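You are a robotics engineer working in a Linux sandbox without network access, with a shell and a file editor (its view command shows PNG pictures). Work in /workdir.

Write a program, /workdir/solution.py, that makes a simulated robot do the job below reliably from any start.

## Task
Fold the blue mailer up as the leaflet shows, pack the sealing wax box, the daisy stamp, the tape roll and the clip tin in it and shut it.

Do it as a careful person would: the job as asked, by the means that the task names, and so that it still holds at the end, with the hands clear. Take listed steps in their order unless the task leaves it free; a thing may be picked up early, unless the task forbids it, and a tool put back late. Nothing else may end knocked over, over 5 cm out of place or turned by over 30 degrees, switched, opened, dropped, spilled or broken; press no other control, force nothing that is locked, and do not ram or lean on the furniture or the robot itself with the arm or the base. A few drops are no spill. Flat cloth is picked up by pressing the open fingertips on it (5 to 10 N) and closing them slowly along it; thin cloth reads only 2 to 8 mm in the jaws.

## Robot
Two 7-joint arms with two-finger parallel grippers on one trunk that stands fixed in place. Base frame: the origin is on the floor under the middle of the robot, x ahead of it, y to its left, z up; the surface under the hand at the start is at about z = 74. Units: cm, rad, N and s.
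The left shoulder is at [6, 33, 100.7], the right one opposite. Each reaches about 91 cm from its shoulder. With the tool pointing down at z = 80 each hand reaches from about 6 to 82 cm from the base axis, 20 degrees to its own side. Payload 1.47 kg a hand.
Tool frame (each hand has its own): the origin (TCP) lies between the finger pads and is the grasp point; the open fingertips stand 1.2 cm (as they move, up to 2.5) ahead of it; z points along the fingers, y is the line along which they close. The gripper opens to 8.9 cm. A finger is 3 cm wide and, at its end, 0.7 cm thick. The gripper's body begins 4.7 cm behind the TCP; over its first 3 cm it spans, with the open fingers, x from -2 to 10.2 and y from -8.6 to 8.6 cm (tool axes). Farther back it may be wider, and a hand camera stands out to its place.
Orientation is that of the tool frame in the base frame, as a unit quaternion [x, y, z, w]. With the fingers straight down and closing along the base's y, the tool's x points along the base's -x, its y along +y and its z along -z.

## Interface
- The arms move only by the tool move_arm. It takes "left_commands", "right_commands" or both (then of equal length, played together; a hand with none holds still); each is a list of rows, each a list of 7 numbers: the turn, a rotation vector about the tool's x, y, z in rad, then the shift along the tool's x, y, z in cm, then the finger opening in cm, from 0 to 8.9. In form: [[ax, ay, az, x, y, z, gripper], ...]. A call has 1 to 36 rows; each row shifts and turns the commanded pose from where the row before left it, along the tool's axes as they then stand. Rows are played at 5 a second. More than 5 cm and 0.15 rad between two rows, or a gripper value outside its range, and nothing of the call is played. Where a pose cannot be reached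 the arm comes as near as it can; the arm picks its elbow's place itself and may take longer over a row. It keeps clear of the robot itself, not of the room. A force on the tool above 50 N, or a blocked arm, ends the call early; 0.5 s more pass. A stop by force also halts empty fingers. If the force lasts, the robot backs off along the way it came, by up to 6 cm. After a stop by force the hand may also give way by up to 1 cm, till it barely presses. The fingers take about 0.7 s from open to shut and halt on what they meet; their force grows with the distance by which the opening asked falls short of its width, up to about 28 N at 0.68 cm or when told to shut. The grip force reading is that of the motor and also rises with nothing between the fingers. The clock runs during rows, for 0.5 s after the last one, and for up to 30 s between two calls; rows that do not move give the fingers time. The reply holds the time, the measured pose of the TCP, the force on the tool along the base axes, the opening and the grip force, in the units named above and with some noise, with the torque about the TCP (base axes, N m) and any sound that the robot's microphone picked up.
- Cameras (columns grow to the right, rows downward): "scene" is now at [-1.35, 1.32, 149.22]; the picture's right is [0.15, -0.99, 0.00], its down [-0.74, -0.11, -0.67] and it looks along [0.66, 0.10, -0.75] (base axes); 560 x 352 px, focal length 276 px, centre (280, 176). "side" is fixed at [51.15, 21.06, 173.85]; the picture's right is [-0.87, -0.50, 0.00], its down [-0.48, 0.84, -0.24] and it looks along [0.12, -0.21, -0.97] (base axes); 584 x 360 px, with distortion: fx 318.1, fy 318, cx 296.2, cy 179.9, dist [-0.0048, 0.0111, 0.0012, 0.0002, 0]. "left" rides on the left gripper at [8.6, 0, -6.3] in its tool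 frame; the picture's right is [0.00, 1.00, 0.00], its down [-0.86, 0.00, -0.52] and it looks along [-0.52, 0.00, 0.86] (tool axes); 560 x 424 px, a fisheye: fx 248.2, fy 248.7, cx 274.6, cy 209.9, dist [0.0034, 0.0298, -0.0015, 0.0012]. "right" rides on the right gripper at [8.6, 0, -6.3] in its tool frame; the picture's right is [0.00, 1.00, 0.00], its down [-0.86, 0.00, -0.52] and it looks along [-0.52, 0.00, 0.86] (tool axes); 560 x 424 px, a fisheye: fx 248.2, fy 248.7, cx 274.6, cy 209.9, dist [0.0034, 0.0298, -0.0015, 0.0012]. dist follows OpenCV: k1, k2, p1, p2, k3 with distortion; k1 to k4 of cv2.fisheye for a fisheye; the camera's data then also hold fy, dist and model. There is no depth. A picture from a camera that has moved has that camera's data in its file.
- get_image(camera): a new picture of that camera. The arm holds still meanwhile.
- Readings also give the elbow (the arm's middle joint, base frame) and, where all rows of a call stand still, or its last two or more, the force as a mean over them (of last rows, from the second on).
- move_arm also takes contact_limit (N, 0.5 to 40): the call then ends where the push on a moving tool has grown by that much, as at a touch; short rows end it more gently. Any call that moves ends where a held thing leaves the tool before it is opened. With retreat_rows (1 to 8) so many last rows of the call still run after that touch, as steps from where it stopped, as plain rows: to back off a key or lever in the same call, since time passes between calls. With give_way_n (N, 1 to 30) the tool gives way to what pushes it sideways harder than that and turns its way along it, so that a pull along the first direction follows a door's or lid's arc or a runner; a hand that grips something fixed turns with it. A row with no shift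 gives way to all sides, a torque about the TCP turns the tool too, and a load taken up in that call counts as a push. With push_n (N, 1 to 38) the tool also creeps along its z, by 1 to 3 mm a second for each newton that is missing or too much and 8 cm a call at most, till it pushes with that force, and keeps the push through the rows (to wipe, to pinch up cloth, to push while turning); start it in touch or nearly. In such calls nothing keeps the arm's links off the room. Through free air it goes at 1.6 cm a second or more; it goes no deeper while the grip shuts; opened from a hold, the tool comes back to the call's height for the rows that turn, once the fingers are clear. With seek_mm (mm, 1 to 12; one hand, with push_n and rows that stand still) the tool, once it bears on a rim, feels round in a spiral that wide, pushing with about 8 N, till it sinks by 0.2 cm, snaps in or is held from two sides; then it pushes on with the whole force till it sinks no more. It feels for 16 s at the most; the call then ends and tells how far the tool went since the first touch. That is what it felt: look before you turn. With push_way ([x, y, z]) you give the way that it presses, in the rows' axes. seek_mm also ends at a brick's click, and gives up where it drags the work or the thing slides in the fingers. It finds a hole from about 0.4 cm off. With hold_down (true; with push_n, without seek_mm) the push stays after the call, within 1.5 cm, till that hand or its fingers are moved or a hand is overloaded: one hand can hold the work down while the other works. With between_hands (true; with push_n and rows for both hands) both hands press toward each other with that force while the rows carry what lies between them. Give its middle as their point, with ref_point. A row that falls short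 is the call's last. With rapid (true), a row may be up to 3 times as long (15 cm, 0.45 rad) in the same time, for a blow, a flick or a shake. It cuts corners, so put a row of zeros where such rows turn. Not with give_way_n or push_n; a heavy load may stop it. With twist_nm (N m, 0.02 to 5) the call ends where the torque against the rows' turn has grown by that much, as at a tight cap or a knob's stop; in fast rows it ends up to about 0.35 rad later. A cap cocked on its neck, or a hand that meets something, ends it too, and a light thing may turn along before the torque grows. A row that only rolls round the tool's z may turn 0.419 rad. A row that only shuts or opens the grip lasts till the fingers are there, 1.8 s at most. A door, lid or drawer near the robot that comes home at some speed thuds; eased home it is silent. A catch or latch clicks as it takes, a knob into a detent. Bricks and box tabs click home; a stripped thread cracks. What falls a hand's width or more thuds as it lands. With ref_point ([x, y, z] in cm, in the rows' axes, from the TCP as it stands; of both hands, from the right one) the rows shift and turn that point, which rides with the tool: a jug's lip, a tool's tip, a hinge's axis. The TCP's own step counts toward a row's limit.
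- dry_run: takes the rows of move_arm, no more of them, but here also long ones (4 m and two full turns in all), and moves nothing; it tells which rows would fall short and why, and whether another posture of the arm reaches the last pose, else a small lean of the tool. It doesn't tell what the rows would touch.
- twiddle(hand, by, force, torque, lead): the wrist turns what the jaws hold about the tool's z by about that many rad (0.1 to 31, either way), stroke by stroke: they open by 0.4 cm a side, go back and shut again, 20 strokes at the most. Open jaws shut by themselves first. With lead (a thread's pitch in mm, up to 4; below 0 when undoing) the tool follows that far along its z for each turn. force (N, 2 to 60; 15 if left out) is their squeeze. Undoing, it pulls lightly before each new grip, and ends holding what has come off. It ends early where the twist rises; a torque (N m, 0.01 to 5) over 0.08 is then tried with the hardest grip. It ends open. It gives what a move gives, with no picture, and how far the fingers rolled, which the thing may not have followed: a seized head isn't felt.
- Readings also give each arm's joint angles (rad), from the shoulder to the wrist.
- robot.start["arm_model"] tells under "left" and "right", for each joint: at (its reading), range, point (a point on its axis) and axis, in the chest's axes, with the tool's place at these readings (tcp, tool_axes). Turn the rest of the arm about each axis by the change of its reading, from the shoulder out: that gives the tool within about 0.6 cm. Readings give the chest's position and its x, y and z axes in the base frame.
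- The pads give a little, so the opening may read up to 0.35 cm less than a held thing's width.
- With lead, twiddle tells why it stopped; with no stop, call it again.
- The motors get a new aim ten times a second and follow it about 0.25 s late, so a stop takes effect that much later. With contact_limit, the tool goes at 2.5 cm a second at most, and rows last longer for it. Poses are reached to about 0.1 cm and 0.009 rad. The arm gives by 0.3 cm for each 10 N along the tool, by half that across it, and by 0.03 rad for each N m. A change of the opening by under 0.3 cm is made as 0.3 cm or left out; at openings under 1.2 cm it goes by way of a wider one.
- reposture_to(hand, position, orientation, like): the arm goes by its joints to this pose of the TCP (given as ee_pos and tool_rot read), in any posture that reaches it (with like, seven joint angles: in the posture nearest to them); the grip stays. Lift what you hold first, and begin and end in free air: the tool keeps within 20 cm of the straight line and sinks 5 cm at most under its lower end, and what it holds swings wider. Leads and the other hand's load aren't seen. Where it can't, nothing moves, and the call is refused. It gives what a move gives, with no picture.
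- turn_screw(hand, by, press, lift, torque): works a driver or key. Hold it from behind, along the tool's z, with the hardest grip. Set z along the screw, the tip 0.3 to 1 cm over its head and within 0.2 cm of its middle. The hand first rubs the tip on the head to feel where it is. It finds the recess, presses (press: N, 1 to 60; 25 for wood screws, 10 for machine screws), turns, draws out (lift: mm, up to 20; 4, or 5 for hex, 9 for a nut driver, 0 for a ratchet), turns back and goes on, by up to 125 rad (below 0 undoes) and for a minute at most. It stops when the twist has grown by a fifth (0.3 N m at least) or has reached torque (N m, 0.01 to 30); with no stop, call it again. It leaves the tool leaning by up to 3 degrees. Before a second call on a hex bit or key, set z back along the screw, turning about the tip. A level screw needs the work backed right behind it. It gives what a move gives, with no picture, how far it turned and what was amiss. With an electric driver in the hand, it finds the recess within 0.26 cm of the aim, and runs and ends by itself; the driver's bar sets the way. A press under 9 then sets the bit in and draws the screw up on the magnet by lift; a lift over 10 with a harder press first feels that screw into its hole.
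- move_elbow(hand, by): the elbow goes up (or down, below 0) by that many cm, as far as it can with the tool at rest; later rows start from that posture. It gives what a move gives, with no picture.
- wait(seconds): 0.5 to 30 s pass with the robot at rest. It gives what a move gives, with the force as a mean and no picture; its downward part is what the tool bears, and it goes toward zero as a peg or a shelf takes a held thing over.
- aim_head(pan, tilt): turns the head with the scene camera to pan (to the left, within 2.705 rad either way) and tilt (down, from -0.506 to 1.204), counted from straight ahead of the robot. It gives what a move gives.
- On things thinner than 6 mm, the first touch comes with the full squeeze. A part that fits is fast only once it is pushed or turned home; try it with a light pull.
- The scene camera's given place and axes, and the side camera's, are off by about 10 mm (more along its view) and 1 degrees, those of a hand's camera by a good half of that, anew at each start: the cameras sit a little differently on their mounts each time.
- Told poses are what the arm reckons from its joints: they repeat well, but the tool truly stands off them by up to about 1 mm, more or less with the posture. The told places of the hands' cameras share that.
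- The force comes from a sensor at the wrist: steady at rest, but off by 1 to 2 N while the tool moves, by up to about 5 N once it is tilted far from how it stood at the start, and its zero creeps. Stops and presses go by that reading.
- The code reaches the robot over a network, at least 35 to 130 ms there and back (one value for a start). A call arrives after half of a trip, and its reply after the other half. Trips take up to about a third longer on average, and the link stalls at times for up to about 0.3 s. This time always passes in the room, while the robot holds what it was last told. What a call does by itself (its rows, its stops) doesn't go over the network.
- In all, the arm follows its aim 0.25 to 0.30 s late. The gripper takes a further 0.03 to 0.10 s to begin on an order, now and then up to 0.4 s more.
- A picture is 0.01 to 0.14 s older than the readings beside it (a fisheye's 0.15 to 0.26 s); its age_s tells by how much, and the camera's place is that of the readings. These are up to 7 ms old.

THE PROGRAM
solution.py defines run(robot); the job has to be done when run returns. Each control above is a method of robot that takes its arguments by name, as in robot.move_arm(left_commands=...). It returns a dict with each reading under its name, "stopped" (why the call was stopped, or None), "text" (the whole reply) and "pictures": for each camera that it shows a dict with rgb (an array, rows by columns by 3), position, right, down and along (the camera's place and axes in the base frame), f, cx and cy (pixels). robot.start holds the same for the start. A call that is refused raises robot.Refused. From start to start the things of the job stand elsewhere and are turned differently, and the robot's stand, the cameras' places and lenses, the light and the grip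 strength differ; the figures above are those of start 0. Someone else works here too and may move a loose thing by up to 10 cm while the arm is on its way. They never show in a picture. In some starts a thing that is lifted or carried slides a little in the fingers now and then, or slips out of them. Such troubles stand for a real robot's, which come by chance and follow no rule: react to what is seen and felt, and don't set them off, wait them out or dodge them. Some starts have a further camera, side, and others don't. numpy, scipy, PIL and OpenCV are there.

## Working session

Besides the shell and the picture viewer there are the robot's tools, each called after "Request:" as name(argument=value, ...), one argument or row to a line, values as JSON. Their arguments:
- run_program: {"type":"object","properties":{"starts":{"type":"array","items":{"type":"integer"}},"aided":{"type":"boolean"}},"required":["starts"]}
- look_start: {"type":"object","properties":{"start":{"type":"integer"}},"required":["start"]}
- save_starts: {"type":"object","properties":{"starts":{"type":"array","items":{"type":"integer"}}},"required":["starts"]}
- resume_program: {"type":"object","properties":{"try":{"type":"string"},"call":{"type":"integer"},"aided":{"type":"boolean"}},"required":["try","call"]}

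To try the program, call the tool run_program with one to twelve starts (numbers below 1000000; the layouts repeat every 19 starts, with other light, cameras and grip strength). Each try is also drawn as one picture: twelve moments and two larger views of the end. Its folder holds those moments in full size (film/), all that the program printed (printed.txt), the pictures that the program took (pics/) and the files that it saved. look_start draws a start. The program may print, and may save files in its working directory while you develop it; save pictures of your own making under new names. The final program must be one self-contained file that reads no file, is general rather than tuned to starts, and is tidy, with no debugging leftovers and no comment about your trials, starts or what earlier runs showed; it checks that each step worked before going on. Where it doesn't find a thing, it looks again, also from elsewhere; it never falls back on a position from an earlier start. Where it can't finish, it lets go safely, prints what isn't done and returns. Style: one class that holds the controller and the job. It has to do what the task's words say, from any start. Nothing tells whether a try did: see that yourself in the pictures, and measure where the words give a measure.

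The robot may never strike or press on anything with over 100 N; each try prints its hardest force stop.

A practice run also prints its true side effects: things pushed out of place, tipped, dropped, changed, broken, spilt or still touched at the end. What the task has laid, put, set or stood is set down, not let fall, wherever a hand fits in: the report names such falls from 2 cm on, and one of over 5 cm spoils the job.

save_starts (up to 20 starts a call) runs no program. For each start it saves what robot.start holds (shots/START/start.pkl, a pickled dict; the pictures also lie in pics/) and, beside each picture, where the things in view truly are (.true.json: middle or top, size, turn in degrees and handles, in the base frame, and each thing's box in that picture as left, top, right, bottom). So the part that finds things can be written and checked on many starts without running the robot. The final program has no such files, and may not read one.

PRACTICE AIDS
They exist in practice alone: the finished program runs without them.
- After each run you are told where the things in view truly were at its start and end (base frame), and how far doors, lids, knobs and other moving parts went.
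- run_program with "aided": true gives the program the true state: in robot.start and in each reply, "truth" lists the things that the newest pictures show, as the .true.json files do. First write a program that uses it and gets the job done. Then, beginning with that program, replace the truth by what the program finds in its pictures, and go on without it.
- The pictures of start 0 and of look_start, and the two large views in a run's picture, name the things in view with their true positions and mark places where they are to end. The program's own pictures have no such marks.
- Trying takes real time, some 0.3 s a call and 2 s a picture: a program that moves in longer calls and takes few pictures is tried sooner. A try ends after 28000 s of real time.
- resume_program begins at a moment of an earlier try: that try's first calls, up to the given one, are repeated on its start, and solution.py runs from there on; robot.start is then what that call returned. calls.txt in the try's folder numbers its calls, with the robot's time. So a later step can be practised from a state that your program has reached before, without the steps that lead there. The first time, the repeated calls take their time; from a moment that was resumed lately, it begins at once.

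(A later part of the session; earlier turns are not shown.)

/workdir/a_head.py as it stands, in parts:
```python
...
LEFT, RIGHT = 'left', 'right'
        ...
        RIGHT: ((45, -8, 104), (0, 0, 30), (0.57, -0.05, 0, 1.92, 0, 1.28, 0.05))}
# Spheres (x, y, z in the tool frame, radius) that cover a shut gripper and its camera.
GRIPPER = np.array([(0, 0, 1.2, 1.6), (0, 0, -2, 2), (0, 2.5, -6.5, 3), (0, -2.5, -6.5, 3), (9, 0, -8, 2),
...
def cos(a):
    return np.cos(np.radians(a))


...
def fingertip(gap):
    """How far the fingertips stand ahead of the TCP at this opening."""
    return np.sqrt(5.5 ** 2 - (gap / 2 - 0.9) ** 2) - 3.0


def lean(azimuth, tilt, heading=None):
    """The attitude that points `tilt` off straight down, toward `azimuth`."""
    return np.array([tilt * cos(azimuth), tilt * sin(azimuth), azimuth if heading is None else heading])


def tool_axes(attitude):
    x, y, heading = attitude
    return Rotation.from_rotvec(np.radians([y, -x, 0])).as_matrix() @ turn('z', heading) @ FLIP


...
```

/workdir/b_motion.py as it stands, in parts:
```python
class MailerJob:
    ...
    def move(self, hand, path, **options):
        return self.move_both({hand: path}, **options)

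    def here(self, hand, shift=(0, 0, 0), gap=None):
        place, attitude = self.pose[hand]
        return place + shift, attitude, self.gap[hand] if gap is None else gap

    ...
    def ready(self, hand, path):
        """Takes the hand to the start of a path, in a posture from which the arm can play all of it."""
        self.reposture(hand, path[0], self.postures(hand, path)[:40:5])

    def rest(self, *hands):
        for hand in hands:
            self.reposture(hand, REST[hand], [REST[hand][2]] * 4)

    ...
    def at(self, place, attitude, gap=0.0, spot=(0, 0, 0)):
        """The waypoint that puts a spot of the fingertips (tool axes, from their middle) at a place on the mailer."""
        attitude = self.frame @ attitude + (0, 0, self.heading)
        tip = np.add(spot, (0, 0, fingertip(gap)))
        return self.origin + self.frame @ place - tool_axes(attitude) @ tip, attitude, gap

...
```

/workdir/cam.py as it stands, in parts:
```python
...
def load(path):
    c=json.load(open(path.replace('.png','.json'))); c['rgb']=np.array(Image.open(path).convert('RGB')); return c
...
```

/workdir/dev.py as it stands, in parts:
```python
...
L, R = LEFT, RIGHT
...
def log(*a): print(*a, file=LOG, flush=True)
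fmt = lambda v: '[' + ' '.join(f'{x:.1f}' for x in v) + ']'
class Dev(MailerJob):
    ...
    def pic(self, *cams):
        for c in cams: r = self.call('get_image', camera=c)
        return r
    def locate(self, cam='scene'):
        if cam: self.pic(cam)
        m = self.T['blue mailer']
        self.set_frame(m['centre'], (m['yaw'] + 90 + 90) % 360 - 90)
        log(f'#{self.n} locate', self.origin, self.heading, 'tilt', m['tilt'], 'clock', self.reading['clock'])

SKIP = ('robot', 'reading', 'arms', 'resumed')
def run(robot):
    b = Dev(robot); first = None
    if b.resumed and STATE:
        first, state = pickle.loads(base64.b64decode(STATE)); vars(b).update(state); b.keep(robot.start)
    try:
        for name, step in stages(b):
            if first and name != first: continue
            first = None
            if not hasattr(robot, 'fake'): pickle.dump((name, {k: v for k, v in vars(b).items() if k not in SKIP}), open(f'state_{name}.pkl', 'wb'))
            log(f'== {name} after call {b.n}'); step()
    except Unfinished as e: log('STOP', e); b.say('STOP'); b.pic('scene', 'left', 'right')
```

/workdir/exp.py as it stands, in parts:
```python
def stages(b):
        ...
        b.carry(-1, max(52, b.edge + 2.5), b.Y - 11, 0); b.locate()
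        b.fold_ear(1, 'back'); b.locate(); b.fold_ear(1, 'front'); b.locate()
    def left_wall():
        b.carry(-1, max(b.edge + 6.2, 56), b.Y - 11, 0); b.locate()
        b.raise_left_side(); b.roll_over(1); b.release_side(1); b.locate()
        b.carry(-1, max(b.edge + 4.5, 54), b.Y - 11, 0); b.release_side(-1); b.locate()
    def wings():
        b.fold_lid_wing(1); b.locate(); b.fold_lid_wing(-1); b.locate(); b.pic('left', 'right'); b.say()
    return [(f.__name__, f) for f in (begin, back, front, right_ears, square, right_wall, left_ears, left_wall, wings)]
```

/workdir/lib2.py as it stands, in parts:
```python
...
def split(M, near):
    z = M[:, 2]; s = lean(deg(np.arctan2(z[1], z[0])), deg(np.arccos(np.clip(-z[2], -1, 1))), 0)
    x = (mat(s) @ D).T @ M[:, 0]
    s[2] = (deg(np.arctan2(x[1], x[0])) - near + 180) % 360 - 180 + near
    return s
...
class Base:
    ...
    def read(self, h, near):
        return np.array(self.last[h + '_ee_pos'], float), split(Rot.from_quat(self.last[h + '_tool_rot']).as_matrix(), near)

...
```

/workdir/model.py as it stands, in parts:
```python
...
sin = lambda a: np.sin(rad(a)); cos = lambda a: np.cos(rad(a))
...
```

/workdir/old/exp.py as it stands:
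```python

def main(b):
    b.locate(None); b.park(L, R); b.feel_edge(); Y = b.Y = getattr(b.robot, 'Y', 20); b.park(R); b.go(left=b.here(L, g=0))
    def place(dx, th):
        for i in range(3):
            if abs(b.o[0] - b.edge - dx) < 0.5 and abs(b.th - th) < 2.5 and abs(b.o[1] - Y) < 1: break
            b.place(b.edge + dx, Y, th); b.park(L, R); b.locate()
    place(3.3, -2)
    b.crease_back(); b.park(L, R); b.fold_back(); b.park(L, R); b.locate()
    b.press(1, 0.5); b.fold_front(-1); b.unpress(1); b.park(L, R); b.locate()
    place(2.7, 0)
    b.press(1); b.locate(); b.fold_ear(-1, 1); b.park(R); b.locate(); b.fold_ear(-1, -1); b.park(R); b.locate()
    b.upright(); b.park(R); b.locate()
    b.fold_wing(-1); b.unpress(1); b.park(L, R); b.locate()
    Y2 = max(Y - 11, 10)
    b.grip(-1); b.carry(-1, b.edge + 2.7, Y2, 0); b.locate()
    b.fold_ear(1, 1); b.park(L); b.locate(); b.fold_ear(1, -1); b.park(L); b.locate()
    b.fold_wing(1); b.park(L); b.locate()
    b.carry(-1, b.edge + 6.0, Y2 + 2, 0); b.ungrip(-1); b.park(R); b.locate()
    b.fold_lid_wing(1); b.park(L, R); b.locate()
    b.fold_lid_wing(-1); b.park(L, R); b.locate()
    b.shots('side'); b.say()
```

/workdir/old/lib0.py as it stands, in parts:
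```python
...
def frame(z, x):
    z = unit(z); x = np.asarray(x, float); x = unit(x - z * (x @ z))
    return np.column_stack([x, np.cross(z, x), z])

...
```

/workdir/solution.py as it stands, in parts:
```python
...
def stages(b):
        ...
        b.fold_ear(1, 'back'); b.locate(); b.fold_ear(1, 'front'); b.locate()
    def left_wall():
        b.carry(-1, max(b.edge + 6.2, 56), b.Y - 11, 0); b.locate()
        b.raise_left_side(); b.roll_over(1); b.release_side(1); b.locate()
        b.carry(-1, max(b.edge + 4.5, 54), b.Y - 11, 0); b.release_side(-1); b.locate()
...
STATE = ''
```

Request:
resume_program(
  try="040_start12",
  call=101,
  aided=true,
)

```text
start 12: the program ran to its end; ended at 277 s after 14 calls; force stops 1, the hardest at 51 N; side effects: mailer right side is still touched; mailer right inner is still touched; picture: runs/041_start12/film.png
truly, at the start (base frame, cm): blue mailer middle [59.0, 17.5, 74.1], turned -72.0 degrees; sealing wax box middle [56.3, -18.9, 75.4], turned 168.0 degrees; blue mailer inside top [59.4, 17.7, 74.2], turned -72.0 degrees; daisy stamp middle [67.8, -12.3, 75.5], turned 75.0 degrees; tape roll middle [66.7, -20.3, 75.4], turned 82.0 degrees; clip tin middle [56.9, -10.9, 75.4], turned 97.0 degrees; gift tray middle [61.3, -15.5, 74.6], turned 82.0 degrees; blue mailer front wall middle [51.0, 14.9, 74.1], turned to 0.0 degrees (shut 90.0, open 0.0); blue mailer left front ear middle [47.6, 25.7, 74.1], turned to -0.0 degrees (shut 90.0, open 0.0); blue mailer right front ear middle [54.6, 4.2, 74.1], turned to -0.0 degrees (shut 90.0, open 0.0); blue mailer left outer wall middle [55.3, 28.9, 74.1], turned to -0.0 degrees (shut 90.0, open 0.0); blue mailer right inner wall middle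 [64.6, 0.4, 74.1], turned to 0.0 degrees (shut 90.0, open 0.0); blue mailer left wall top middle [54.3, 31.8, 74.1], turned to 0.0 degrees (shut 90.0, open 0.0); blue mailer right wall top middle [63.7, 3.3, 74.1], turned to 0.0 degrees (shut 90.0, open 0.0); blue mailer right outer wall middle [62.7, 6.2, 74.1], turned to -0.0 degrees (shut 90.0, open 0.0); blue mailer left inner wall middle [53.4, 34.7, 74.1], turned to 0.0 degrees (shut 90.0, open 0.0)
truly, at the end (base frame, cm): blue mailer middle [45.3, -2.2, 74.4], turned -3.0 degrees; sealing wax box middle [56.3, -18.9, 75.4], turned 168.0 degrees; blue mailer inside top [45.3, -1.8, 74.5], turned -3.0 degrees; daisy stamp middle [67.8, -12.4, 75.5], turned 75.0 degrees; tape roll middle [66.7, -20.3, 75.4], turned 82.0 degrees; clip tin middle [56.9, -10.9, 75.4], turned 97.0 degrees; blue mailer right front ear middle [53.4, -5.8, 78.5], turned to 89.9 degrees (shut 90.0, open 0.0); blue mailer right inner wall middle [53.4, -2.7, 78.6], turned to 89.0 degrees (shut 90.0, open 0.0); blue mailer right outer wall middle [53.8, -2.7, 78.6], turned to 90.4 degrees (shut 90.0, open 0.0); blue mailer right wall top middle [53.1, -2.6, 81.4], turned to 91.5 degrees (shut 90.0, open 0.0); blue mailer right back ear middle [53.8, 0.6, 78.5], turned to 89.9 degrees (shut 90.0, open 0.0); blue mailer front wall middle [44.6, -7.8, 77.3], turned to 89.2 degrees (shut 90.0, open 0.0); blue mailer back wall middle [45.2, 3.5, 77.2], turned to 88.1 degrees (shut 90.0, open 0.0); blue mailer right lid wing middle [54.3, 5.1, 86.8], turned to -1.1 degrees (shut 90.0, open 0.0); gift tray middle [61.3, -15.5, 74.6], turned 82.0 degrees; blue mailer lid middle [44.1, 5.6, 85.1], turned to -17.3 degrees (shut 90.0, open 0.0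)
truly, parts that move: blue mailer front wall turns from 90 (shut) to 0 (open) degrees: 0 at the start, 0 to 159.7 on the way, 89.2 at the end; blue mailer left front ear turns from 90 (shut) to 0 (open) degrees: -0 at the start, -66.9 to 170.1 on the way, 96 at the end; blue mailer right front ear turns from 90 (shut) to 0 (open) degrees: -0 at the start, -66.9 to 160.2 on the way, 89.9 at the end; blue mailer left outer wall turns from 90 (shut) to 0 (open) degrees: -0 at the start, -0 to 0.5 on the way, 0.2 at the end; blue mailer right inner wall turns from 90 (shut) to 0 (open) degrees: 0 at the start, 0 to 106.7 on the way, 89 at the end; blue mailer left wall top turns from 90 (shut) to 0 (open) degrees: 0 at the start, 0 to 0.2 on the way, 0.2 at the end; blue mailer right wall top turns from 90 (shut) to 0 (open) degrees: 0 at the start, 0 to 102.6 on the way, 91.5 at the end; blue mailer right outer wall turns from 90 (shut) to 0 (open) degrees: -0 at the start, -0 to 90.5 on the way, 90.4 at the end
```

```bash
cd /workdir && ./lg | grep -v 'wait: ' | cut -c1-190
```

```text
== /workdir/runs/041_start12
== begin after call 0
#0 locate [53.   8.6 74. ] 0.0 tilt 0 clock 254.3
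#1 begin: L[-11.0 27.4 27.5] F[0.3 0.0 -0.1] R[-1.3 -8.8 2.6] F[0.0 0.6 3.2] g0.65 | [0.0 0.1 0.1] y0 t0 Rfront ear 90, Rwall top 90, Rinner 90, Router 90, Rback ear 90, front 91, back 88, l
#4 feel_edge: R[-18.6 -20.7 -1.2] F[7.5 -2.7 7.3] g1.88 | [-28.2 -20.3 -0.6] y89 t30 
#5 feel_edge: R[-18.6 -20.6 -1.2] F[2.9 -0.2 4.3] g1.76 | [-28.1 -20.3 -0.6] y90 t29 
   !! stopped in row 3 (right hand): the force on the tool changed by as much as was asked; the commanded pose now lies on the row's line, as far along as the tool got []
#6 feel_edge: R[-21.1 -20.5 16.5] F[0.0 0.1 -0.2] g0.65 | [-30.0 -20.2 14.6] y90 t22 
edge 35.65 Y 20
#8 slide ready l [0.2 0.0 0.0 2.2 0.2 0.8 -1.5] off 0.0 cost [0.0 0.5 0.0 0.0 0.0 0.0 0.0 0.2 0.2] 
#9 slide ready r [1.2 0.2 -0.8 2.2 1.1 0.6 -2.0] off 0.1 cost [0.0 0.0 0.9 0.0 0.0 0.0 0.0 0.4 0.4] 
#10 slide: L[17.2 1.8 1.0] F[0.8 0.3 -0.6] R[21.8 -22.8 3.5] F[-4.3 2.4 31.9] g0.72 | [13.3 -22.8 0.3] y97 t9 front 90, lid -17
#11 slide: L[17.3 1.7 0.3] F[-0.6 0.4 1.1] R[22.1 -22.9 3.4] F[-2.9 -1.1 6.0] g0.65 | [13.5 -22.8 0.4] y97 t9 Rinner 89, Rwall top 92
   !! stopped in row 4 (right hand): the force on the tool passed its limit at 51 N (the readings are from after the stop); the commanded pose is now the measured one []
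STOP an arm was stopped or fell short
#11 STOP: L[17.3 1.7 0.3] F[-0.6 0.4 1.1] R[22.1 -22.9 3.4] F[-2.9 -1.1 6.0] g0.65 | [13.5 -22.8 0.4] y97 t9 
```

```bash
cd /workdir && python3 - <<'E'
s=open('dev.py').read()
s=s.replace("pickle.dump((name, {k: v for k, v in vars(b).items() if k not in SKIP}), open(f'state_{name}.pkl', 'wb'))","open(f'state_{name}.txt', 'wb').write(base64.b64encode(pickle.dumps((name, {k: v for k, v in vars(b).items() if k not in SKIP}))))")
s=s.replace("    if b.resumed and STATE:","    assert b.resumed == bool(STATE)\n    if b.resumed:")
open('dev.py','w').write(s)
s=open('mk').read()
s=s.replace('''echo "STATE = '$(base64 -w0 $d/state_$2.pkl)'" >> solution.py;''','''[ -f $d/state_$2.txt ] || { echo NO STATE; echo "raise SystemExit" > solution.py; exit 1; }; echo "STATE = '$(cat $d/state_$2.txt)'" >> solution.py;''')
open('mk','w').write(s)
import pickle,base64,numpy as np
ang={'back':90,'lid':-15,'front':90}
for k in ('right front ear','right back ear','left front ear','left back ear','right wall','right wall top','right inner wall'): ang[k]=90
st=dict(edge=47.79,Y=19.7,left_bound=65,gap={'left':0,'right':0},n=101,angles=ang,origin=np.array([53,8.6,74.]),heading=0,frame=np.eye(3))
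open('runs/040_start12/state_left_wall.txt','wb').write(base64.b64encode(pickle.dumps(('left_wall',st))))
E
./mk 040_start12 left_wall
```

```text
runs/040_start12 == left_wall after call 101
```

Request:
resume_program(
  try="040_start12",
  call=101,
  aided=true,
)

```text
start 12: the program ran to its end; ended at 350 s after 43 calls; force stops 0; side effects: none; picture: runs/042_start12/film.png
truly, at the start (base frame, cm): blue mailer middle [59.0, 17.5, 74.1], turned -72.0 degrees; sealing wax box middle [56.3, -18.9, 75.4], turned 168.0 degrees; blue mailer inside top [59.4, 17.7, 74.2], turned -72.0 degrees; daisy stamp middle [67.8, -12.3, 75.5], turned 75.0 degrees; tape roll middle [66.7, -20.3, 75.4], turned 82.0 degrees; clip tin middle [56.9, -10.9, 75.4], turned 97.0 degrees; gift tray middle [61.3, -15.5, 74.6], turned 82.0 degrees; blue mailer front wall middle [51.0, 14.9, 74.1], turned to 0.0 degrees (shut 90.0, open 0.0); blue mailer left front ear middle [47.6, 25.7, 74.1], turned to -0.0 degrees (shut 90.0, open 0.0); blue mailer right front ear middle [54.6, 4.2, 74.1], turned to -0.0 degrees (shut 90.0, open 0.0); blue mailer left outer wall middle [55.3, 28.9, 74.1], turned to -0.0 degrees (shut 90.0, open 0.0); blue mailer right inner wall middle [64.6, 0.4, 74.1], turned to 0.0 degrees (shut 90.0, open 0.0); blue mailer left wall top middle [54.3, 31.8, 74.1], turned to 0.0 degrees (shut 90.0, open 0.0); blue mailer right wall top middle [63.7, 3.3, 74.1], turned to 0.0 degrees (shut 90.0, open 0.0); blue mailer right outer wall middle [62.7, 6.2, 74.1], turned to -0.0 degrees (shut 90.0, open 0.0); blue mailer left inner wall middle [53.4, 34.7, 74.1], turned to 0.0 degrees (shut 90.0, open 0.0)
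truly, at the end (base frame, cm): blue mailer middle [56.6, 8.6, 74.1], turned -90.0 degrees; sealing wax box middle [56.3, -18.9, 75.4], turned 168.0 degrees; blue mailer inside top [57.0, 8.6, 74.2], turned -90.0 degrees; daisy stamp middle [67.8, -12.3, 75.5], turned 75.0 degrees; tape roll middle [66.7, -20.3, 75.4], turned 82.0 degrees; clip tin middle [56.9, -10.9, 75.4], turned 97.0 degrees; blue mailer right lid wing middle [60.5, 0.4, 85.6], turned to 92.5 degrees (shut 90.0, open 0.0); blue mailer tuck flap middle [63.3, 8.6, 93.3], turned to 0.2 degrees (shut 90.0, open 0.0); blue mailer right wall top middle [56.6, -0.3, 79.8], turned to 90.0 degrees (shut 90.0, open 0.0); blue mailer right front ear middle [53.5, -0.3, 76.8], turned to 89.5 degrees (shut 90.0, open 0.0); blue mailer right outer wall middle [56.6, -0.5, 77.0], turned to 89.6 degrees (shut 90.0, open 0.0); blue mailer right inner wall middle [56.6, -0.1, 77.0], turned to 90.3 degrees (shut 90.0, open 0.0); blue mailer lid middle [62.6, 8.6, 85.3], turned to -5.1 degrees (shut 90.0, open 0.0); blue mailer right back ear middle [59.7, -0.3, 76.8], turned to 89.5 degrees (shut 90.0, open 0.0); blue mailer front wall middle [51.0, 8.6, 76.9], turned to 90.6 degrees (shut 90.0, open 0.0); blue mailer left lid wing middle [60.5, 16.8, 85.6], turned to 91.0 degrees (shut 90.0, open 0.0)
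truly, parts that move: blue mailer front wall turns from 90 (shut) to 0 (open) degrees: 0 at the start, 0 to 91 on the way, 90.6 at the end; blue mailer left front ear turns from 90 (shut) to 0 (open) degrees: -0 at the start, -0 to 96.4 on the way, 89.7 at the end; blue mailer right front ear turns from 90 (shut) to 0 (open) degrees: -0 at the start, -0 to 89.8 on the way, 89.5 at the end; blue mailer left outer wall turns from 90 (shut) to 0 (open) degrees: -0 at the start, -0 to 90.4 on the way, 89.6 at the end; blue mailer right inner wall turns from 90 (shut) to 0 (open) degrees: 0 at the start, 0 to 90.4 on the way, 90.3 at the end; blue mailer left wall top turns from 90 (shut) to 0 (open) degrees: 0 at the start, 0 to 102.7 on the way, 87.9 at the end; blue mailer right wall top turns from 90 (shut) to 0 (open) degrees: 0 at the start, 0 to 90.2 on the way, 90 at the end; blue mailer right outer wall turns from 90 (shut) to 0 (open) degrees: -0 at the start, -0 to 90.3 on the way, 89.6 at the end
```

```bash
cd /workdir && ./lg | grep -v 'wait: ' | cut -c1-190; ls runs/042*
```

```text
== /workdir/runs/042_start12
== left_wall after call 101
#102 carry: R[-1.2 -8.8 2.6] F[-1.0 0.0 4.1] g0.65 | [0.1 0.0 0.1] y0 t0 Rfront ear 90, Rwall top 90, Rinner 90, Router 90, Rback ear 90, front 91, back 88, lid -16, Lfront ear 96
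#103 locate [56.1  8.7 74. ] 0.0 tilt 0 clock 255.7
#104 ready_for_side ready l [-0.0 0.2 -0.3 2.3 1.2 0.9 -1.4] off 0.1 cost [0.0 0.0 0.8 0.0 0.0 0.0 0.0 0.3 0.5] 
#105 raise_left_side: L[-1.4 22.6 1.4] F[0.8 1.3 -1.2] R[-1.3 -9.3 2.6] F[-0.5 0.3 0.4] g0.65 | [0.0 -0.2 1.6] y0 t10 
#106 raise_left_side: L[-1.4 19.0 1.4] F[0.7 1.3 -1.5] | [0.0 -0.2 1.6] y0 t10 
#107 raise_left_side: L[-1.4 18.4 4.2] F[0.8 1.5 -1.8] R[-1.3 -8.8 2.6] F[0.2 -0.1 0.0] g0.65 | [0.0 0.1 0.3] y0 t1 Linner 7, Lwall top 8, Louter 25
#108 raise_left_side: L[-1.4 8.9 9.3] F[1.6 2.2 -1.2] | [0.0 0.1 0.2] y0 t0 Linner 5, Lwall top 6, Louter 90
#109 roll_over: L[-0.2 7.9 2.2] F[-0.4 -0.6 0.2] g2.83 | [-0.1 0.1 0.1] y0 t0 Linner 50, Lwall top 103, Lfront ear 94, Lback ear 90
#110 roll_over: L[-0.2 8.7 3.0] F[-0.1 0.2 -0.7] g1.44 | [0.0 0.0 0.1] y0 t0 Lwall top 82, Linner 97, Lfront ear 90
   !! stopped in row 4 (left hand): the held thing left the tool; the commanded pose is now the measured one []
#111 roll_over: L[-0.2 8.7 3.0] F[-0.1 0.2 -0.8] g1.44 R[-1.4 -8.8 2.6] F[-0.1 -0.1 0.2] g0.65 | [-0.2 0.1 0.1] y0 t0 
#112 roll_over: L[2.6 9.0 2.9] F[0.3 1.5 -1.7] g0.68 | [-0.2 0.1 0.1] y0 t0 Lwall top 86, Linner 94
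   !! stopped in row 8 (left hand): the held thing left the tool; the commanded pose is now the measured one []
#113 roll_over: L[2.6 8.9 2.9] F[0.0 2.2 -1.6] g0.68 R[-1.4 -8.8 2.6] F[-0.2 -2.0 0.4] g0.65 | [-0.2 0.1 0.1] y0 t0 
#114 roll_over: L[2.7 8.9 2.1] F[-3.5 3.9 11.3] g0.68 | [-0.1 0.1 0.1] y0 t0 Linner 92, Lwall top 88
   !! heard: click, click []
#115 roll_over: L[2.6 8.8 2.8] F[-0.5 1.0 -1.3] g1.24 | [-0.2 0.2 0.1] y0 t0 
#116 release_side: L[-0.5 9.9 15.1] F[0.2 0.3 -0.7] g2.44 | [-0.2 0.1 0.1] y0 t0 
#118 locate [55.9  8.8 74. ] 0.0 tilt 0 clock 287.2
#119 carry: R[-1.2 -8.9 2.6] F[0.2 0.1 0.1] g0.65 | [0.0 0.0 0.1] y0 t0 
#120 release_side: R[-0.6 -9.8 15.0] F[0.1 0.2 -0.1] g2.56 | [0.1 0.0 0.1] y0 t0 
#122 locate [54.1  8.7 74. ] 0.0 tilt 0 clock 292.7
== wings after call 122
#123 fold_lid_wing ready r [0.6 0.5 -0.3 1.3 0.8 1.3 1.7] off 0.0 cost [0.0 0.0 0.0 0.0 0.0 0.0 0.0 0.2 0.2] 
#124 fold_lid_wing: R[7.5 -3.6 15.4] F[-1.1 2.1 4.0] g0.2 | [0.6 -0.1 0.7] y0 t6 lid 2, back 90
#125 fold_lid_wing ready l [-0.2 0.7 0.2 1.2 0.6 1.5 -0.0] off 0.0 cost [0.0 0.0 0.0 0.0 0.0 0.0 0.0 0.2 0.1] 
#126 fold_lid_wing: L[4.2 4.5 11.5] F[0.2 1.7 -0.7] | [0.7 -0.2 0.6] y0 t5 Llid wing 157
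#128 fold_lid_wing: L[3.3 13.1 24.2] F[1.0 1.3 -1.0] | [1.1 -0.3 0.2] y0 t1 lid -2, Llid wing 91
#129 fold_lid_wing: R[8.5 -6.9 25.1] F[-0.7 1.2 0.5] g4.0 | [1.2 -0.2 0.1] y0 t0 lid -5
#132 locate [55.3  8.5 74. ] 0.0 tilt 0 clock 320.8
#133 fold_lid_wing ready l [-0.2 0.4 0.3 1.4 0.5 1.3 1.6] off 0.0 cost [0.0 0.0 0.0 0.0 0.0 0.0 0.0 0.2 0.2] 
#134 fold_lid_wing: L[7.5 3.8 15.2] F[1.0 1.3 1.2] g0.2 | [1.2 0.1 0.1] y0 t0 
#135 fold_lid_wing ready r [0.3 0.7 -0.2 1.2 0.8 1.5 0.1] off 0.0 cost [0.0 0.0 0.0 0.0 0.0 0.0 0.0 0.2 0.2] 
#136 fold_lid_wing: R[4.2 -4.6 11.5] F[-1.7 1.5 0.3] | [1.3 0.1 0.1] y0 t0 Rlid wing 158
#138 fold_lid_wing: R[3.3 -13.1 24.1] F[-0.7 1.2 0.4] | [1.3 0.1 0.1] y0 t0 Rlid wing 92
#139 fold_lid_wing: L[8.4 6.8 25.1] F[0.9 1.2 -1.3] g4.0 | [1.3 0.1 0.1] y0 t0 
#142 locate [56.6  8.6 74. ] 0.0 tilt 0 clock 349.7
#144 : L[-14.6 27.4 27.6] F[0.5 0.3 -0.1] g4.0 R[-11.6 -16.5 27.6] F[0.2 0.1 -0.3] | [0.0 0.0 0.1] y0 t0 
calls.txt
film
film.png
log.txt
pics
printed.txt
solution.py
```

View /workdir/runs/042_start12/film.png

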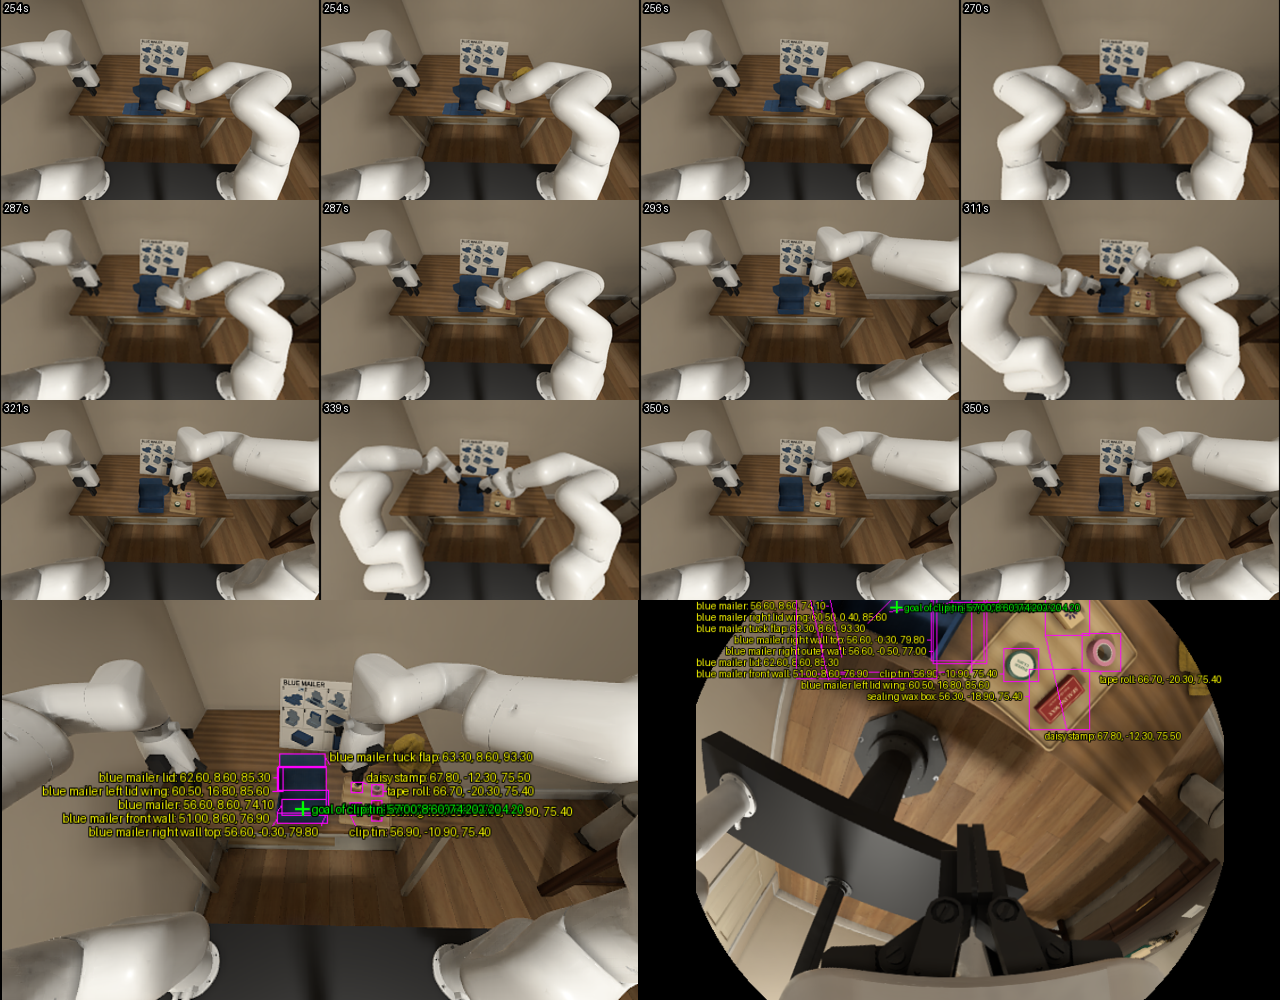

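```bash
cd /workdir && cat runs/042_start12/printed.txt | head; tail -3 runs/042_start12/calls.txt; sed -n 1,3p runs/042_start12/calls.txt; grep -n "state_" solution.py | cut -c1-200
```

```text
142 349.8 s get_image
143 349.9 s get_image
144 349.9 s get_image
1 1.4 s move_arm
2 4.8 s reposture_to
3 8.4 s reposture_to
652:            if not hasattr(robot, 'fake'): open(f'state_{name}.txt', 'wb').write(base64.b64encode(pickle.dumps((name, {k: v for k, v in vars(b).items() if k not in SKIP}))))
```

```bash
cd /workdir && sed -i "s/if not hasattr(robot, 'fake')/if 'fake' not in vars(robot)/" dev.py
cat model.py | head -70; python3 - <<'E'
import json,glob,numpy as np
for i in range(19):
    T={}
    for f in glob.glob(f'shots/{i}/pics/*.true.json'):
        for t in json.load(open(f))['things']: T[t['name']]=t
    tr=T.get('gift tray'); 
    if not tr: print(i,'no tray'); continue
    a=np.radians(tr['yaw']); R=np.array([[np.cos(a),np.sin(a)],[-np.sin(a),np.cos(a)]])
    s=f"{i} tray {tr['centre'][:2]} {tr['yaw']:.0f} "
    for n in ('sealing wax box','daisy stamp','tape roll','clip tin'):
        t=T.get(n)
        if t: s+=f"| {n.split()[-2][:4]} {np.round(R@(np.array(t['centre'][:2])-tr['centre'][:2]),1)} {(t['yaw']-tr['yaw']+180)%360-180:.0f} "
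    print(s)
print([ (T[n]['size'],T[n]['foot_top_z']) for n in ('sealing wax box','daisy stamp','tape roll','clip tin')])
E
```

```text
import numpy as np, cv2
from scipy.spatial.transform import Rotation as Rot
def tipz(g): return 1.2 - 4.204 + np.sqrt(5.5 ** 2 - (3.5465 - (8.89 - g) / 2) ** 2)
def rect(u0,u1,v0,v1): return [(u0,v0),(u1,v0),(u1,v1),(u0,v1)]
# name: parent, point on hinge, outward direction, outline
P = {'base': (None,(0,0),(1,0),rect(-5.6,5.6,-9.08,9.08)),
 'front': ('base',(-5.6,0),(-1,0),rect(-11.2,-5.6,-8.84,8.84)),
 'back': ('base',(5.6,0),(1,0),rect(5.6,11.2,-8.84,8.84)),
 'lid': ('back',(11.2,0),(1,0),rect(11.2,21.8,-8.0,8.0)),
 'tuck': ('lid',(21.8,0),(1,0),[(21.8,-7.65),(24.6,-7.65),(26.2,-7),(26.9,-5.4),(26.9,5.4),(26.2,7),(24.6,7.65),(21.8,7.65)])}
for s,n in ((1,'L'),(-1,'R')):
    for t,w,m in ((-1,'front','f'),(1,'back','b')):
        P['ear'+m+n]=(w,(0,s*8.84),(0,s),[(t*u,s*v) for u,v in [(5.8,8.84),(11,8.84),(11,11.2),(9.5,13.8),(5.8,13.8)]])
    P['outer'+n]=('base',(0,s*9.08),(0,s),rect(-5.55,5.55,s*9.08,s*14.78))
    P['top'+n]=('outer'+n,(0,s*14.78),(0,s),rect(-5.4,5.4,s*14.78,s*15.26))
    P['inner'+n]=('top'+n,(0,s*15.26),(0,s),[(-5.3,s*15.26),(5.3,s*15.26),(5,s*20.7),(-5,s*20.7)])
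    P['wing'+n]=('lid',(0,s*7.9),(0,s),[(u,s*v) for u,v in [(11.35,7.9),(11.6,9),(12.3,10.1),(13.3,11.1),(14.6,12),(16,12.8),(19.75,12.8),(21.4,7.9)]])
def frames(ang):
    F={}
    for n,(par,p,d,_) in P.items():
        if par is None: F[n]=np.eye(4); F[n][2,3]=0.09; continue
        M=Rot.from_rotvec(np.radians(ang.get(n,0))*np.cross([*d,0],[0,0,1])).as_matrix(); T=np.eye(4); T[:3,:3]=M; q=np.array([*p,0.]); T[:3,3]=q-M@q
        F[n]=F[par]@T
    return F
def box(lo,hi,d=0.35):
    ax=[np.linspace(a,b,max(2,int(abs(b-a)/d)+2)) for a,b in zip(lo,hi)]
    G=np.stack(np.meshgrid(*ax,indexing='ij'),-1); m=np.ones(G.shape[:3],bool); m[1:-1,1:-1,1:-1]=False
    return G[m]
def bar(a,b,r,d=0.35):
    a,b=np.array(a,float),np.array(b,float); B=box(-np.array(r),np.array(r),d)
    return np.concatenate([B+a+(b-a)*t for t in np.linspace(0,1,int(np.linalg.norm(b-a)/0.6)+2)])
_G={}
def gripper(g):
    if g in _G: return _G[g]
    t=tipz(g); o={}
    for s,n in ((1,'+'),(-1,'-')):
        o['pad'+n]=np.r_[box((-1.5,s*g/2,t-3.8),(1.5,s*(g/2+.55),t),.2),box((-1.5,s*(g/2+.55),t-4.3),(1.5,s*(g/2+1.1),t-1),.2)]
        o['link'+n]=np.r_[bar((0,s*(g/2+.7),t-4.5),(0,s*(g/2+2.4),t-5.9),(.8,.5,.5)),bar((0,s*(g/2+2.4),t-5.9),(0,s*(g/2+4.2),t-6.6),(.8,.5,.5)),bar((0,s*(g/2+3.6),t-6.6),(0,s*3.5,-8),(.8,.5,.5))]
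    o['body']=np.r_[box((-2.7,-4.7,-8),(2.7,4.7,-4.7)),box((-3.3,-5.3,-14),(3.3,5.3,-8))]
    o['box']=box((-6,-2,-14),(-3.4,2,-8))
    o['cam']=np.r_[box((7.7,-1.3,-9.5),(10.3,1.3,-6.3)),bar((3,0,-11.8),(9,0,-9),(.5,1,.5))]
    a,z=np.meshgrid(np.linspace(0,6.28,50),np.linspace(-28,-14,28)); o['wrist']=np.c_[4.2*np.cos(a.ravel()),4.2*np.sin(a.ravel()),z.ravel()]
    _G[g]=o; return o
def polydist(q,poly):
    poly=np.array(poly,float); a=poly; b=np.roll(poly,-1,0); e=b-a
    w=q[:,None]-a; t=np.clip((w*e).sum(-1)/(e*e).sum(-1),0,1); d=np.linalg.norm(w-t[...,None]*e,axis=-1).min(1)
    c=e[:,0]*w[...,1]-e[:,1]*w[...,0]; ins=(c>=0).all(1)|(c<=0).all(1)
    return np.where(ins,0,d)
def parts(tip,M,g,at=(0,0,0)):
    p=np.asarray(tip,float)-M@(np.asarray(at,float)+[0,0,tipz(g)])
    return {k:v@M.T+p for k,v in gripper(g).items()}
def check(ang,*tools,lim=1.0,skip=(),edge=-3.5):
    F=frames(ang); out=[]; PP=[parts(*t) for t in tools]
    for i,G in enumerate(PP):
        for k,pts in G.items():
            m=pts[:,0]>edge
            if m.any() and pts[m,2].min()<lim*0.5 and not k.startswith('pad'): out.append(f'{i}{k}/table {pts[m,2].min():.1f}')
            for n,T in F.items():
                if n in skip: continue
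                q=(pts-T[:3,3])@T[:3,:3]; m=abs(q[:,2])<lim
                if not m.any(): continue
                d=np.hypot(polydist(q[m,:2],P[n][3]),q[m,2]).min()
                if d<lim:
                    ins=polydist(q[:,:2],P[n][3])==0; z=q[ins,2]
                    if len(z) and z.min()<0<z.max():
                        pen=np.array([-polyedge(q[abs(q[:,2])<.2,:2],P[n][3]),min(-z.min(),z.max())]); out.append(f'{i}{k}/{n} X{abs(pen).min():.1f}')
                    else: out.append(f'{i}{k}/{n} {d:.1f}')
    if len(PP)==2:
        from scipy.spatial import cKDTree
        d=cKDTree(np.concatenate(list(PP[0].values()))).query(np.concatenate(list(PP[1].values()))[::3])[0].min()
0 tray [71.8, -14.1] -174 | wax [-4.   4.4] 86 | dais [ 4.  -6.1] -7 | tape [-4. -6.] 0 | clip [4. 5.] 15 
1 tray [63.4, -15.7] -163 | wax [-4.   4.5] 86 | dais [ 4.  -5.9] -7 | tape [-3.9 -6. ] 0 | clip [4.  5.1] 15 
2 no tray
3 tray [68.4, -13.4] -90 | wax [-4.1  4.4] 86 | dais [ 4. -6.] -7 | tape [-4.  -6.1] 0 | clip [3.9 5. ] 15 
4 no tray
5 tray [68.6, -12.4] -7 | wax [-4.   4.5] 86 | dais [ 4. -6.] -7 | tape [-4.  -5.9] 0 | clip [4. 5.] 15 
6 tray [63.5, -17.5] 0 | wax [-4.   4.5] 86 | dais [ 4. -6.] -7 | tape [-4. -6.] 0 | clip [4. 5.] 15 
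7 tray [66.4, -26.2] -75 | wax [-4.1  4.5] 86 | dais [ 4.  -5.9] -7 | tape [-4. -6.] 0 | clip [3.9 5.1] 15 
8 no tray
9 no tray
10 tray [63.8, -10.2] -90 | wax [-4.   4.5] 86 | dais [ 3.9 -6. ] -7 | tape [-4.1 -6. ] 0 | clip [4. 5.] 15 
11 no tray
12 tray [61.3, -15.5] 82 | wax [-4.1  4.5] 86 | dais [ 4.1 -6. ] -7 | tape [-4. -6.] 0 | clip [3.9 5. ] 15 
13 no tray
14 no tray
15 tray [72.0, -10.8] -110 | wax [-4.   4.5] 86 | dais [ 4.  -6.1] -7 | tape [-4. -6.] 0 | clip [4. 5.] 15 
16 tray [67.4, -16.3] -86 | wax [-4.   4.4] 86 | dais [ 4.1 -6. ] -7 | tape [-3.9 -6. ] 0 | clip [4.  4.9] 15 
17 tray [62.1, -12.6] -168 | wax [-3.9  4.5] 86 | dais [ 4. -6.] -7 | tape [-4. -6.] 0 | clip [4. 5.] 15 
18 tray [64.1, -8.5] 77 | wax [-4.   4.5] 86 | dais [ 3.9 -6. ] -7 | tape [-4.  -6.1] 0 | clip [4. 5.] 15 
[([8.0, 3.2, 2.0], [74.4, 76.4]), ([4.0, 3.0, 2.2], [74.4, 76.6]), ([4.2, 4.0, 2.0], [74.4, 76.4]), ([4.3, 4.3, 2.0], [74.4, 76.4])]
```

```bash
cd /workdir && python3 - <<'E'
s=open('a_head.py').read()
s=s.replace("# Spheres (x, y, z","""# The gifts: length, width, height, whether round, and their places (u, v) in the mailer.
GIFTS = {'sealing wax box': (8.0, 3.2, 2.0, False, (0.4, -4.5)), 'daisy stamp': (4.0, 3.0, 2.2, False, (-1.9, -0.35)),
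         'tape roll': (4.1, 4.1, 2.0, True, (-1.7, 4.15)), 'clip tin': (4.3, 4.3, 2.0, True, (2.55, 2.2))}
# Spheres (x, y, z""")
open('a_head.py','w').write(s)
open('e_pack.py','w').write('''
    # ---- Packing

    def pack(self, name):
        """Takes a gift from where it lies and sets it down in the mailer."""
        _, width, height, is_round, (u, v) = GIFTS[name]
        top, along = self.find_gift(name)
        heading = 160 if is_round else (along - 60) % 180 + 60

        def take(up, gap):
            attitude = lean(heading + 180, 12, heading)
            return top + (0, 0, up - 1.05) - tool_axes(attitude)[:, 2] * fingertip(width), attitude, gap

        def put(up, gap):
            place, attitude, _ = self.at((u, v, height - 0.87 + up), lean(0, 12, 180), width)
            return place, attitude, gap

        down, lift = [take(9, width + 2.4), take(0, width + 2.4)], [take(0, 0), take(2, 0), take(7.5, 0)]
        over, away = [put(7.5, 0), put(1.6, 0)], [put(0, width + 0.5), put(4, width + 0.5), put(12, width + 0.5)]
        self.ready(RIGHT, down + lift + over + away)
        self.move(RIGHT, [down[0]] * 2 + down[1:], step=2.5)
        self.move(RIGHT, [take(0, 0)] * 4)
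        self.move(RIGHT, lift + over, step=2.5)
        self.move(RIGHT, [put(-0.3, 0)], step=0.25, contact_limit=3)
        self.move(RIGHT, [self.here(RIGHT, gap=width + 0.5)] * 3 + away[1:], step=2.5)
''')
s=open('mk').read().replace('d_steps.py dev.py','d_steps.py e_pack.py dev.py'); open('mk','w').write(s)
s=open('dev.py').read()
s=s.replace("    def locate(self","""    def find_gift(self, name):
        self.pic('scene'); t = self.T[name]; log('gift', name, t['centre'], t['yaw'], t['tilt'])
        return np.array([*t['centre'][:2], t['foot_top_z'][1]]), t['yaw']
    def gifts(self):
        self.pic('side', 'right')
        log('gifts', [(n[:5], fmt(self.frame.T @ (self.T[n]['centre'] - self.origin)), round(self.T[n]['yaw'] - self.heading), self.T[n]['tilt']) for n in GIFTS])
    def locate(self""")
open('dev.py','w').write(s)
s=open('exp.py').read()
s=s.replace("    def wings():","""    def pack():
        for n in GIFTS: b.pack(n); b.locate(); b.gifts()
        b.rest(R)
    def wings():""").replace("left_wall, wings)","left_wall, pack, wings)")
open('exp.py','w').write(s)
import pickle,base64,numpy as np
ang={'back':90,'lid':-15,'front':90}
for h in ('left','right'):
  for k in ('front ear','back ear','wall','wall top','inner wall'): ang[h+' '+k]=90
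st=dict(edge=47.79,Y=19.7,left_bound=65,gap={'left':2.5,'right':2.5},n=122,angles=ang,origin=np.array([54.1,8.7,74.]),heading=0,frame=np.eye(3))
open('runs/042_start12/state_pack.txt','wb').write(base64.b64encode(pickle.dumps(('pack',st))))
E
./mk 042 pack
```

```text
runs/042_start12
```

Request:
resume_program(
  try="042_start12",
  call=122,
  aided=true,
)

```text
start 12: the program ran to its end; ended at 395 s after 64 calls; force stops 0; side effects: mailer on the floor; gift wax on the floor; picture: runs/043_start12/film.png
truly, at the start (base frame, cm): blue mailer middle [59.0, 17.5, 74.1], turned -72.0 degrees; sealing wax box middle [56.3, -18.9, 75.4], turned 168.0 degrees; blue mailer inside top [59.4, 17.7, 74.2], turned -72.0 degrees; daisy stamp middle [67.8, -12.3, 75.5], turned 75.0 degrees; tape roll middle [66.7, -20.3, 75.4], turned 82.0 degrees; clip tin middle [56.9, -10.9, 75.4], turned 97.0 degrees; gift tray middle [61.3, -15.5, 74.6], turned 82.0 degrees; blue mailer front wall middle [51.0, 14.9, 74.1], turned to 0.0 degrees (shut 90.0, open 0.0); blue mailer left front ear middle [47.6, 25.7, 74.1], turned to -0.0 degrees (shut 90.0, open 0.0); blue mailer right front ear middle [54.6, 4.2, 74.1], turned to -0.0 degrees (shut 90.0, open 0.0); blue mailer left outer wall middle [55.3, 28.9, 74.1], turned to -0.0 degrees (shut 90.0, open 0.0); blue mailer right inner wall middle [64.6, 0.4, 74.1], turned to 0.0 degrees (shut 90.0, open 0.0); blue mailer left wall top middle [54.3, 31.8, 74.1], turned to 0.0 degrees (shut 90.0, open 0.0); blue mailer right wall top middle [63.7, 3.3, 74.1], turned to 0.0 degrees (shut 90.0, open 0.0); blue mailer right outer wall middle [62.7, 6.2, 74.1], turned to -0.0 degrees (shut 90.0,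 open 0.0); blue mailer left inner wall middle [53.4, 34.7, 74.1], turned to 0.0 degrees (shut 90.0, open 0.0)
truly, at the end (base frame, cm): 
truly, parts that move: blue mailer front wall turns from 90 (shut) to 0 (open) degrees: 0 at the start, 0 to 91 on the way, 90.7 at the end; blue mailer left front ear turns from 90 (shut) to 0 (open) degrees: -0 at the start, -0 to 96.4 on the way, 89.8 at the end; blue mailer right front ear turns from 90 (shut) to 0 (open) degrees: -0 at the start, -0 to 89.8 on the way, 89.5 at the end; blue mailer left outer wall turns from 90 (shut) to 0 (open) degrees: -0 at the start, -0 to 90.4 on the way, 89.6 at the end; blue mailer right inner wall turns from 90 (shut) to 0 (open) degrees: 0 at the start, 0 to 90.4 on the way, 90.4 at the end; blue mailer left wall top turns from 90 (shut) to 0 (open) degrees: 0 at the start, 0 to 102.7 on the way, 88 at the end; blue mailer right wall top turns from 90 (shut) to 0 (open) degrees: 0 at the start, 0 to 90.2 on the way, 90.1 at the end; blue mailer right outer wall turns from 90 (shut) to 0 (open) degrees: -0 at the start, -0 to 90.3 on the way, 89.6 at the end
```

```bash
cd /workdir && ./lg | grep -v 'wait: ' | cut -c1-190; ls runs/043*
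```

```text
== /workdir/runs/043_start12
== pack after call 122
gift sealing wax box [56.3, -18.9, 75.4] 168.0 0
#124 pack ready r [0.2 0.2 0.1 2.2 -0.2 0.6 -2.5] off 0.0 cost [0.0 0.0 0.0 0.0 0.0 0.0 0.0 0.3 0.3] 
#125 pack: R[2.1 -27.6 1.7] F[0.1 0.2 -0.3] g5.56 | [0.0 0.0 0.1] y0 t0 Router 90, Rback ear 90, Rwall top 90, Rinner 90, Rfront ear 90, back 89, front 91, lid -16
#126 pack: R[2.2 -27.6 1.4] F[-0.1 0.0 -0.2] g3.12 | [0.0 0.0 0.1] y0 t0 
#127 pack: R[0.4 -4.5 2.9] F[0.0 0.0 -0.4] g3.12 | [0.0 0.0 0.1] y0 t0 Linner 92
#128 pack: R[0.5 -4.5 1.2] F[0.2 0.5 0.4] g3.12 | [0.0 0.0 0.1] y0 t0 
   !! stopped in row 8 (right hand): the force on the tool changed by as much as was asked; the commanded pose now lies on the row's line, as far along as the tool got []
#129 pack: R[0.3 -4.5 13.2] F[0.0 0.4 -0.2] g3.72 | [-0.1 -0.2 0.1] y1 t0 
#130 locate [54.   8.5 74. ] 1.0 tilt 0 clock 310.4
gifts [('seali', '[0.5 -4.4 1.2]', -181, 0), ('daisy', '[13.4 -21.0 1.5]', 74, 0), ('tape ', '[12.2 -29.0 1.4]', 81, 0), ('clip ', '[2.6 -19.4 1.4]', 96, 0)]
gift daisy stamp [67.8, -12.3, 75.5] 75.0 0
#134 pack ready r [0.8 1.0 -0.7 1.0 0.4 1.4 -1.1] off 0.1 cost [0.0 0.0 0.0 0.0 0.0 0.0 0.0 2.6 0.3] 
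#135 pack: R[13.4 -21.0 1.8] F[0.3 -0.3 -0.2] g5.44 | [3.5 -2.7 0.1] y10 t0 Rlid wing -2, lid -20
#136 pack: R[13.4 -21.0 1.6] F[0.4 -0.1 0.3] g3.0 | [3.5 -2.7 0.1] y10 t0 
#137 pack: R[-1.9 -0.4 2.9] F[0.0 0.0 -0.1] g3.0 |  
   !! heard: thud, thud []
#138 pack: R[-1.9 -0.3 1.2] F[0.2 0.4 0.5] g3.0 |  
   !! stopped in row 8 (right hand): the force on the tool changed by as much as was asked; the commanded pose now lies on the row's line, as far along as the tool got []
#139 pack: R[-2.0 -0.4 13.4] F[0.1 0.3 -0.3] g3.48 |  
#140 locate [57.5  5.9 74. ] 11.0 tilt 0 clock 327.2
gifts [('seali', '[0.0 -4.1 1.2]', -182, 0), ('daisy', '[6.6 -19.8 1.5]', 64, 0), ('tape ', '[4.0 -27.5 1.4]', 71, 0), ('clip ', '[-3.8 -16.4 1.4]', 86, 0)]
gift tape roll [66.7, -20.3, 75.4] 82.0 0
#144 pack ready r [0.4 0.5 -0.2 1.8 -0.0 0.7 -2.5] off 0.0 cost [0.0 0.0 0.0 0.0 0.0 0.0 0.0 0.1 0.3] 
#145 pack: R[3.9 -27.5 1.7] F[0.1 -0.1 0.0] g6.48 |  
#146 pack: R[4.0 -27.5 1.3] F[0.1 -0.1 -0.2] g4.08 |  
#147 pack: R[-1.6 4.1 2.9] F[0.1 0.1 3.2] g4.0 |  
#148 pack: R[-1.6 4.2 2.9] F[0.4 0.4 0.7] g4.0 |  
   !! stopped in row 3 (right hand): the force on the tool changed by as much as was asked; the commanded pose now lies on the row's line, as far along as the tool got []
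#149 pack: R[-1.7 4.1 13.2] F[-0.2 0.1 -0.3] g4.63 |  
#150 locate [57.5  5.9 74. ] 11.0 tilt 0 clock 341.8
gifts [('seali', '[0.0 -4.1 1.2]', -182, 0), ('daisy', '[6.6 -19.8 1.5]', 64, 0), ('tape ', '[4.0 -27.5 1.4]', 71, 0), ('clip ', '[-3.8 -16.4 1.4]', 86, 0)]
gift clip tin [56.9, -10.9, 75.4] 97.0 0
#154 pack ready r [0.5 0.3 -0.1 2.0 -0.2 0.7 -2.2] off 0.0 cost [0.0 0.0 0.0 0.0 0.0 0.0 0.0 0.1 0.3] 
#155 pack: R[-3.9 -16.3 1.8] F[0.3 0.0 -0.1] g6.72 |  
#156 pack: R[-3.8 -16.3 1.4] F[0.3 0.0 -0.1] g4.24 |  
#157 pack: R[2.4 2.3 2.7] F[-0.0 0.3 -0.6] g4.24 |  
#158 pack: R[2.5 2.3 1.0] F[-0.1 0.5 0.6] g4.24 |  
   !! stopped in row 8 (right hand): the force on the tool changed by as much as was asked; the commanded pose now lies on the row's line, as far along as the tool got []
#159 pack: R[2.6 2.3 13.1] F[-0.1 0.4 -0.5] g4.84 |  
#160 locate [57.5  5.9 74. ] 11.0 tilt 0 clock 356.7
gifts [('seali', '[0.0 -4.1 1.2]', -182, 0), ('daisy', '[6.6 -19.8 1.5]', 64, 0), ('tape ', '[4.0 -27.5 1.4]', 71, 0), ('clip ', '[-3.8 -16.4 1.4]', 86, 0)]
== wings after call 163
#164 fold_lid_wing ready r [0.3 0.9 0.0 0.6 0.6 1.6 1.7] off 0.0 cost [0.0 0.0 1.1 0.0 0.0 0.0 0.0 0.3 0.3] 
#165 fold_lid_wing: R[7.6 -3.8 15.2] F[-0.4 1.2 0.4] |  
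#166 fold_lid_wing ready l [-0.2 0.5 0.2 1.5 0.7 1.3 0.1] off 0.0 cost [0.0 0.0 0.0 0.0 0.0 0.0 0.0 0.2 0.1] 
#167 fold_lid_wing: L[4.2 4.5 11.6] F[0.7 0.9 -1.6] |  
#169 fold_lid_wing: L[3.3 13.1 24.2] F[1.2 1.1 -1.6] |  
#170 fold_lid_wing: R[8.6 -6.8 25.2] F[-0.3 1.3 0.1] g4.0 |  
#173 locate [57.5  5.9 74. ] 11.0 tilt 0 clock 388.0
#174 fold_lid_wing ready l [-0.2 0.4 0.3 1.6 0.6 1.2 1.7] off 0.0 cost [0.0 0.0 0.0 0.0 0.0 0.0 0.0 0.2 0.2] 
#175 fold_lid_wing: L[7.7 3.9 15.1] F[1.2 0.8 -1.1] |  
REFUSED reposture_to it found no way there; nothing moved
REFUSED reposture_to it found no way there; nothing moved
REFUSED reposture_to it found no way there; nothing moved
REFUSED reposture_to it found no way there; nothing moved
REFUSED reposture_to it found no way there; nothing moved
REFUSED reposture_to it found no way there; nothing moved
REFUSED reposture_to it found no way there; nothing moved
REFUSED reposture_to it found no way there; nothing moved
STOP the right arm found no way to its next place
#175 STOP: L[7.7 3.9 15.1] F[1.2 0.8 -1.1] R[-14.9 -11.3 27.6] F[-0.1 0.5 0.0] g4.0 |  
calls.txt
film
film.png
log.txt
pics
printed.txt
solution.py
state_pack.txt
state_wings.txt
```

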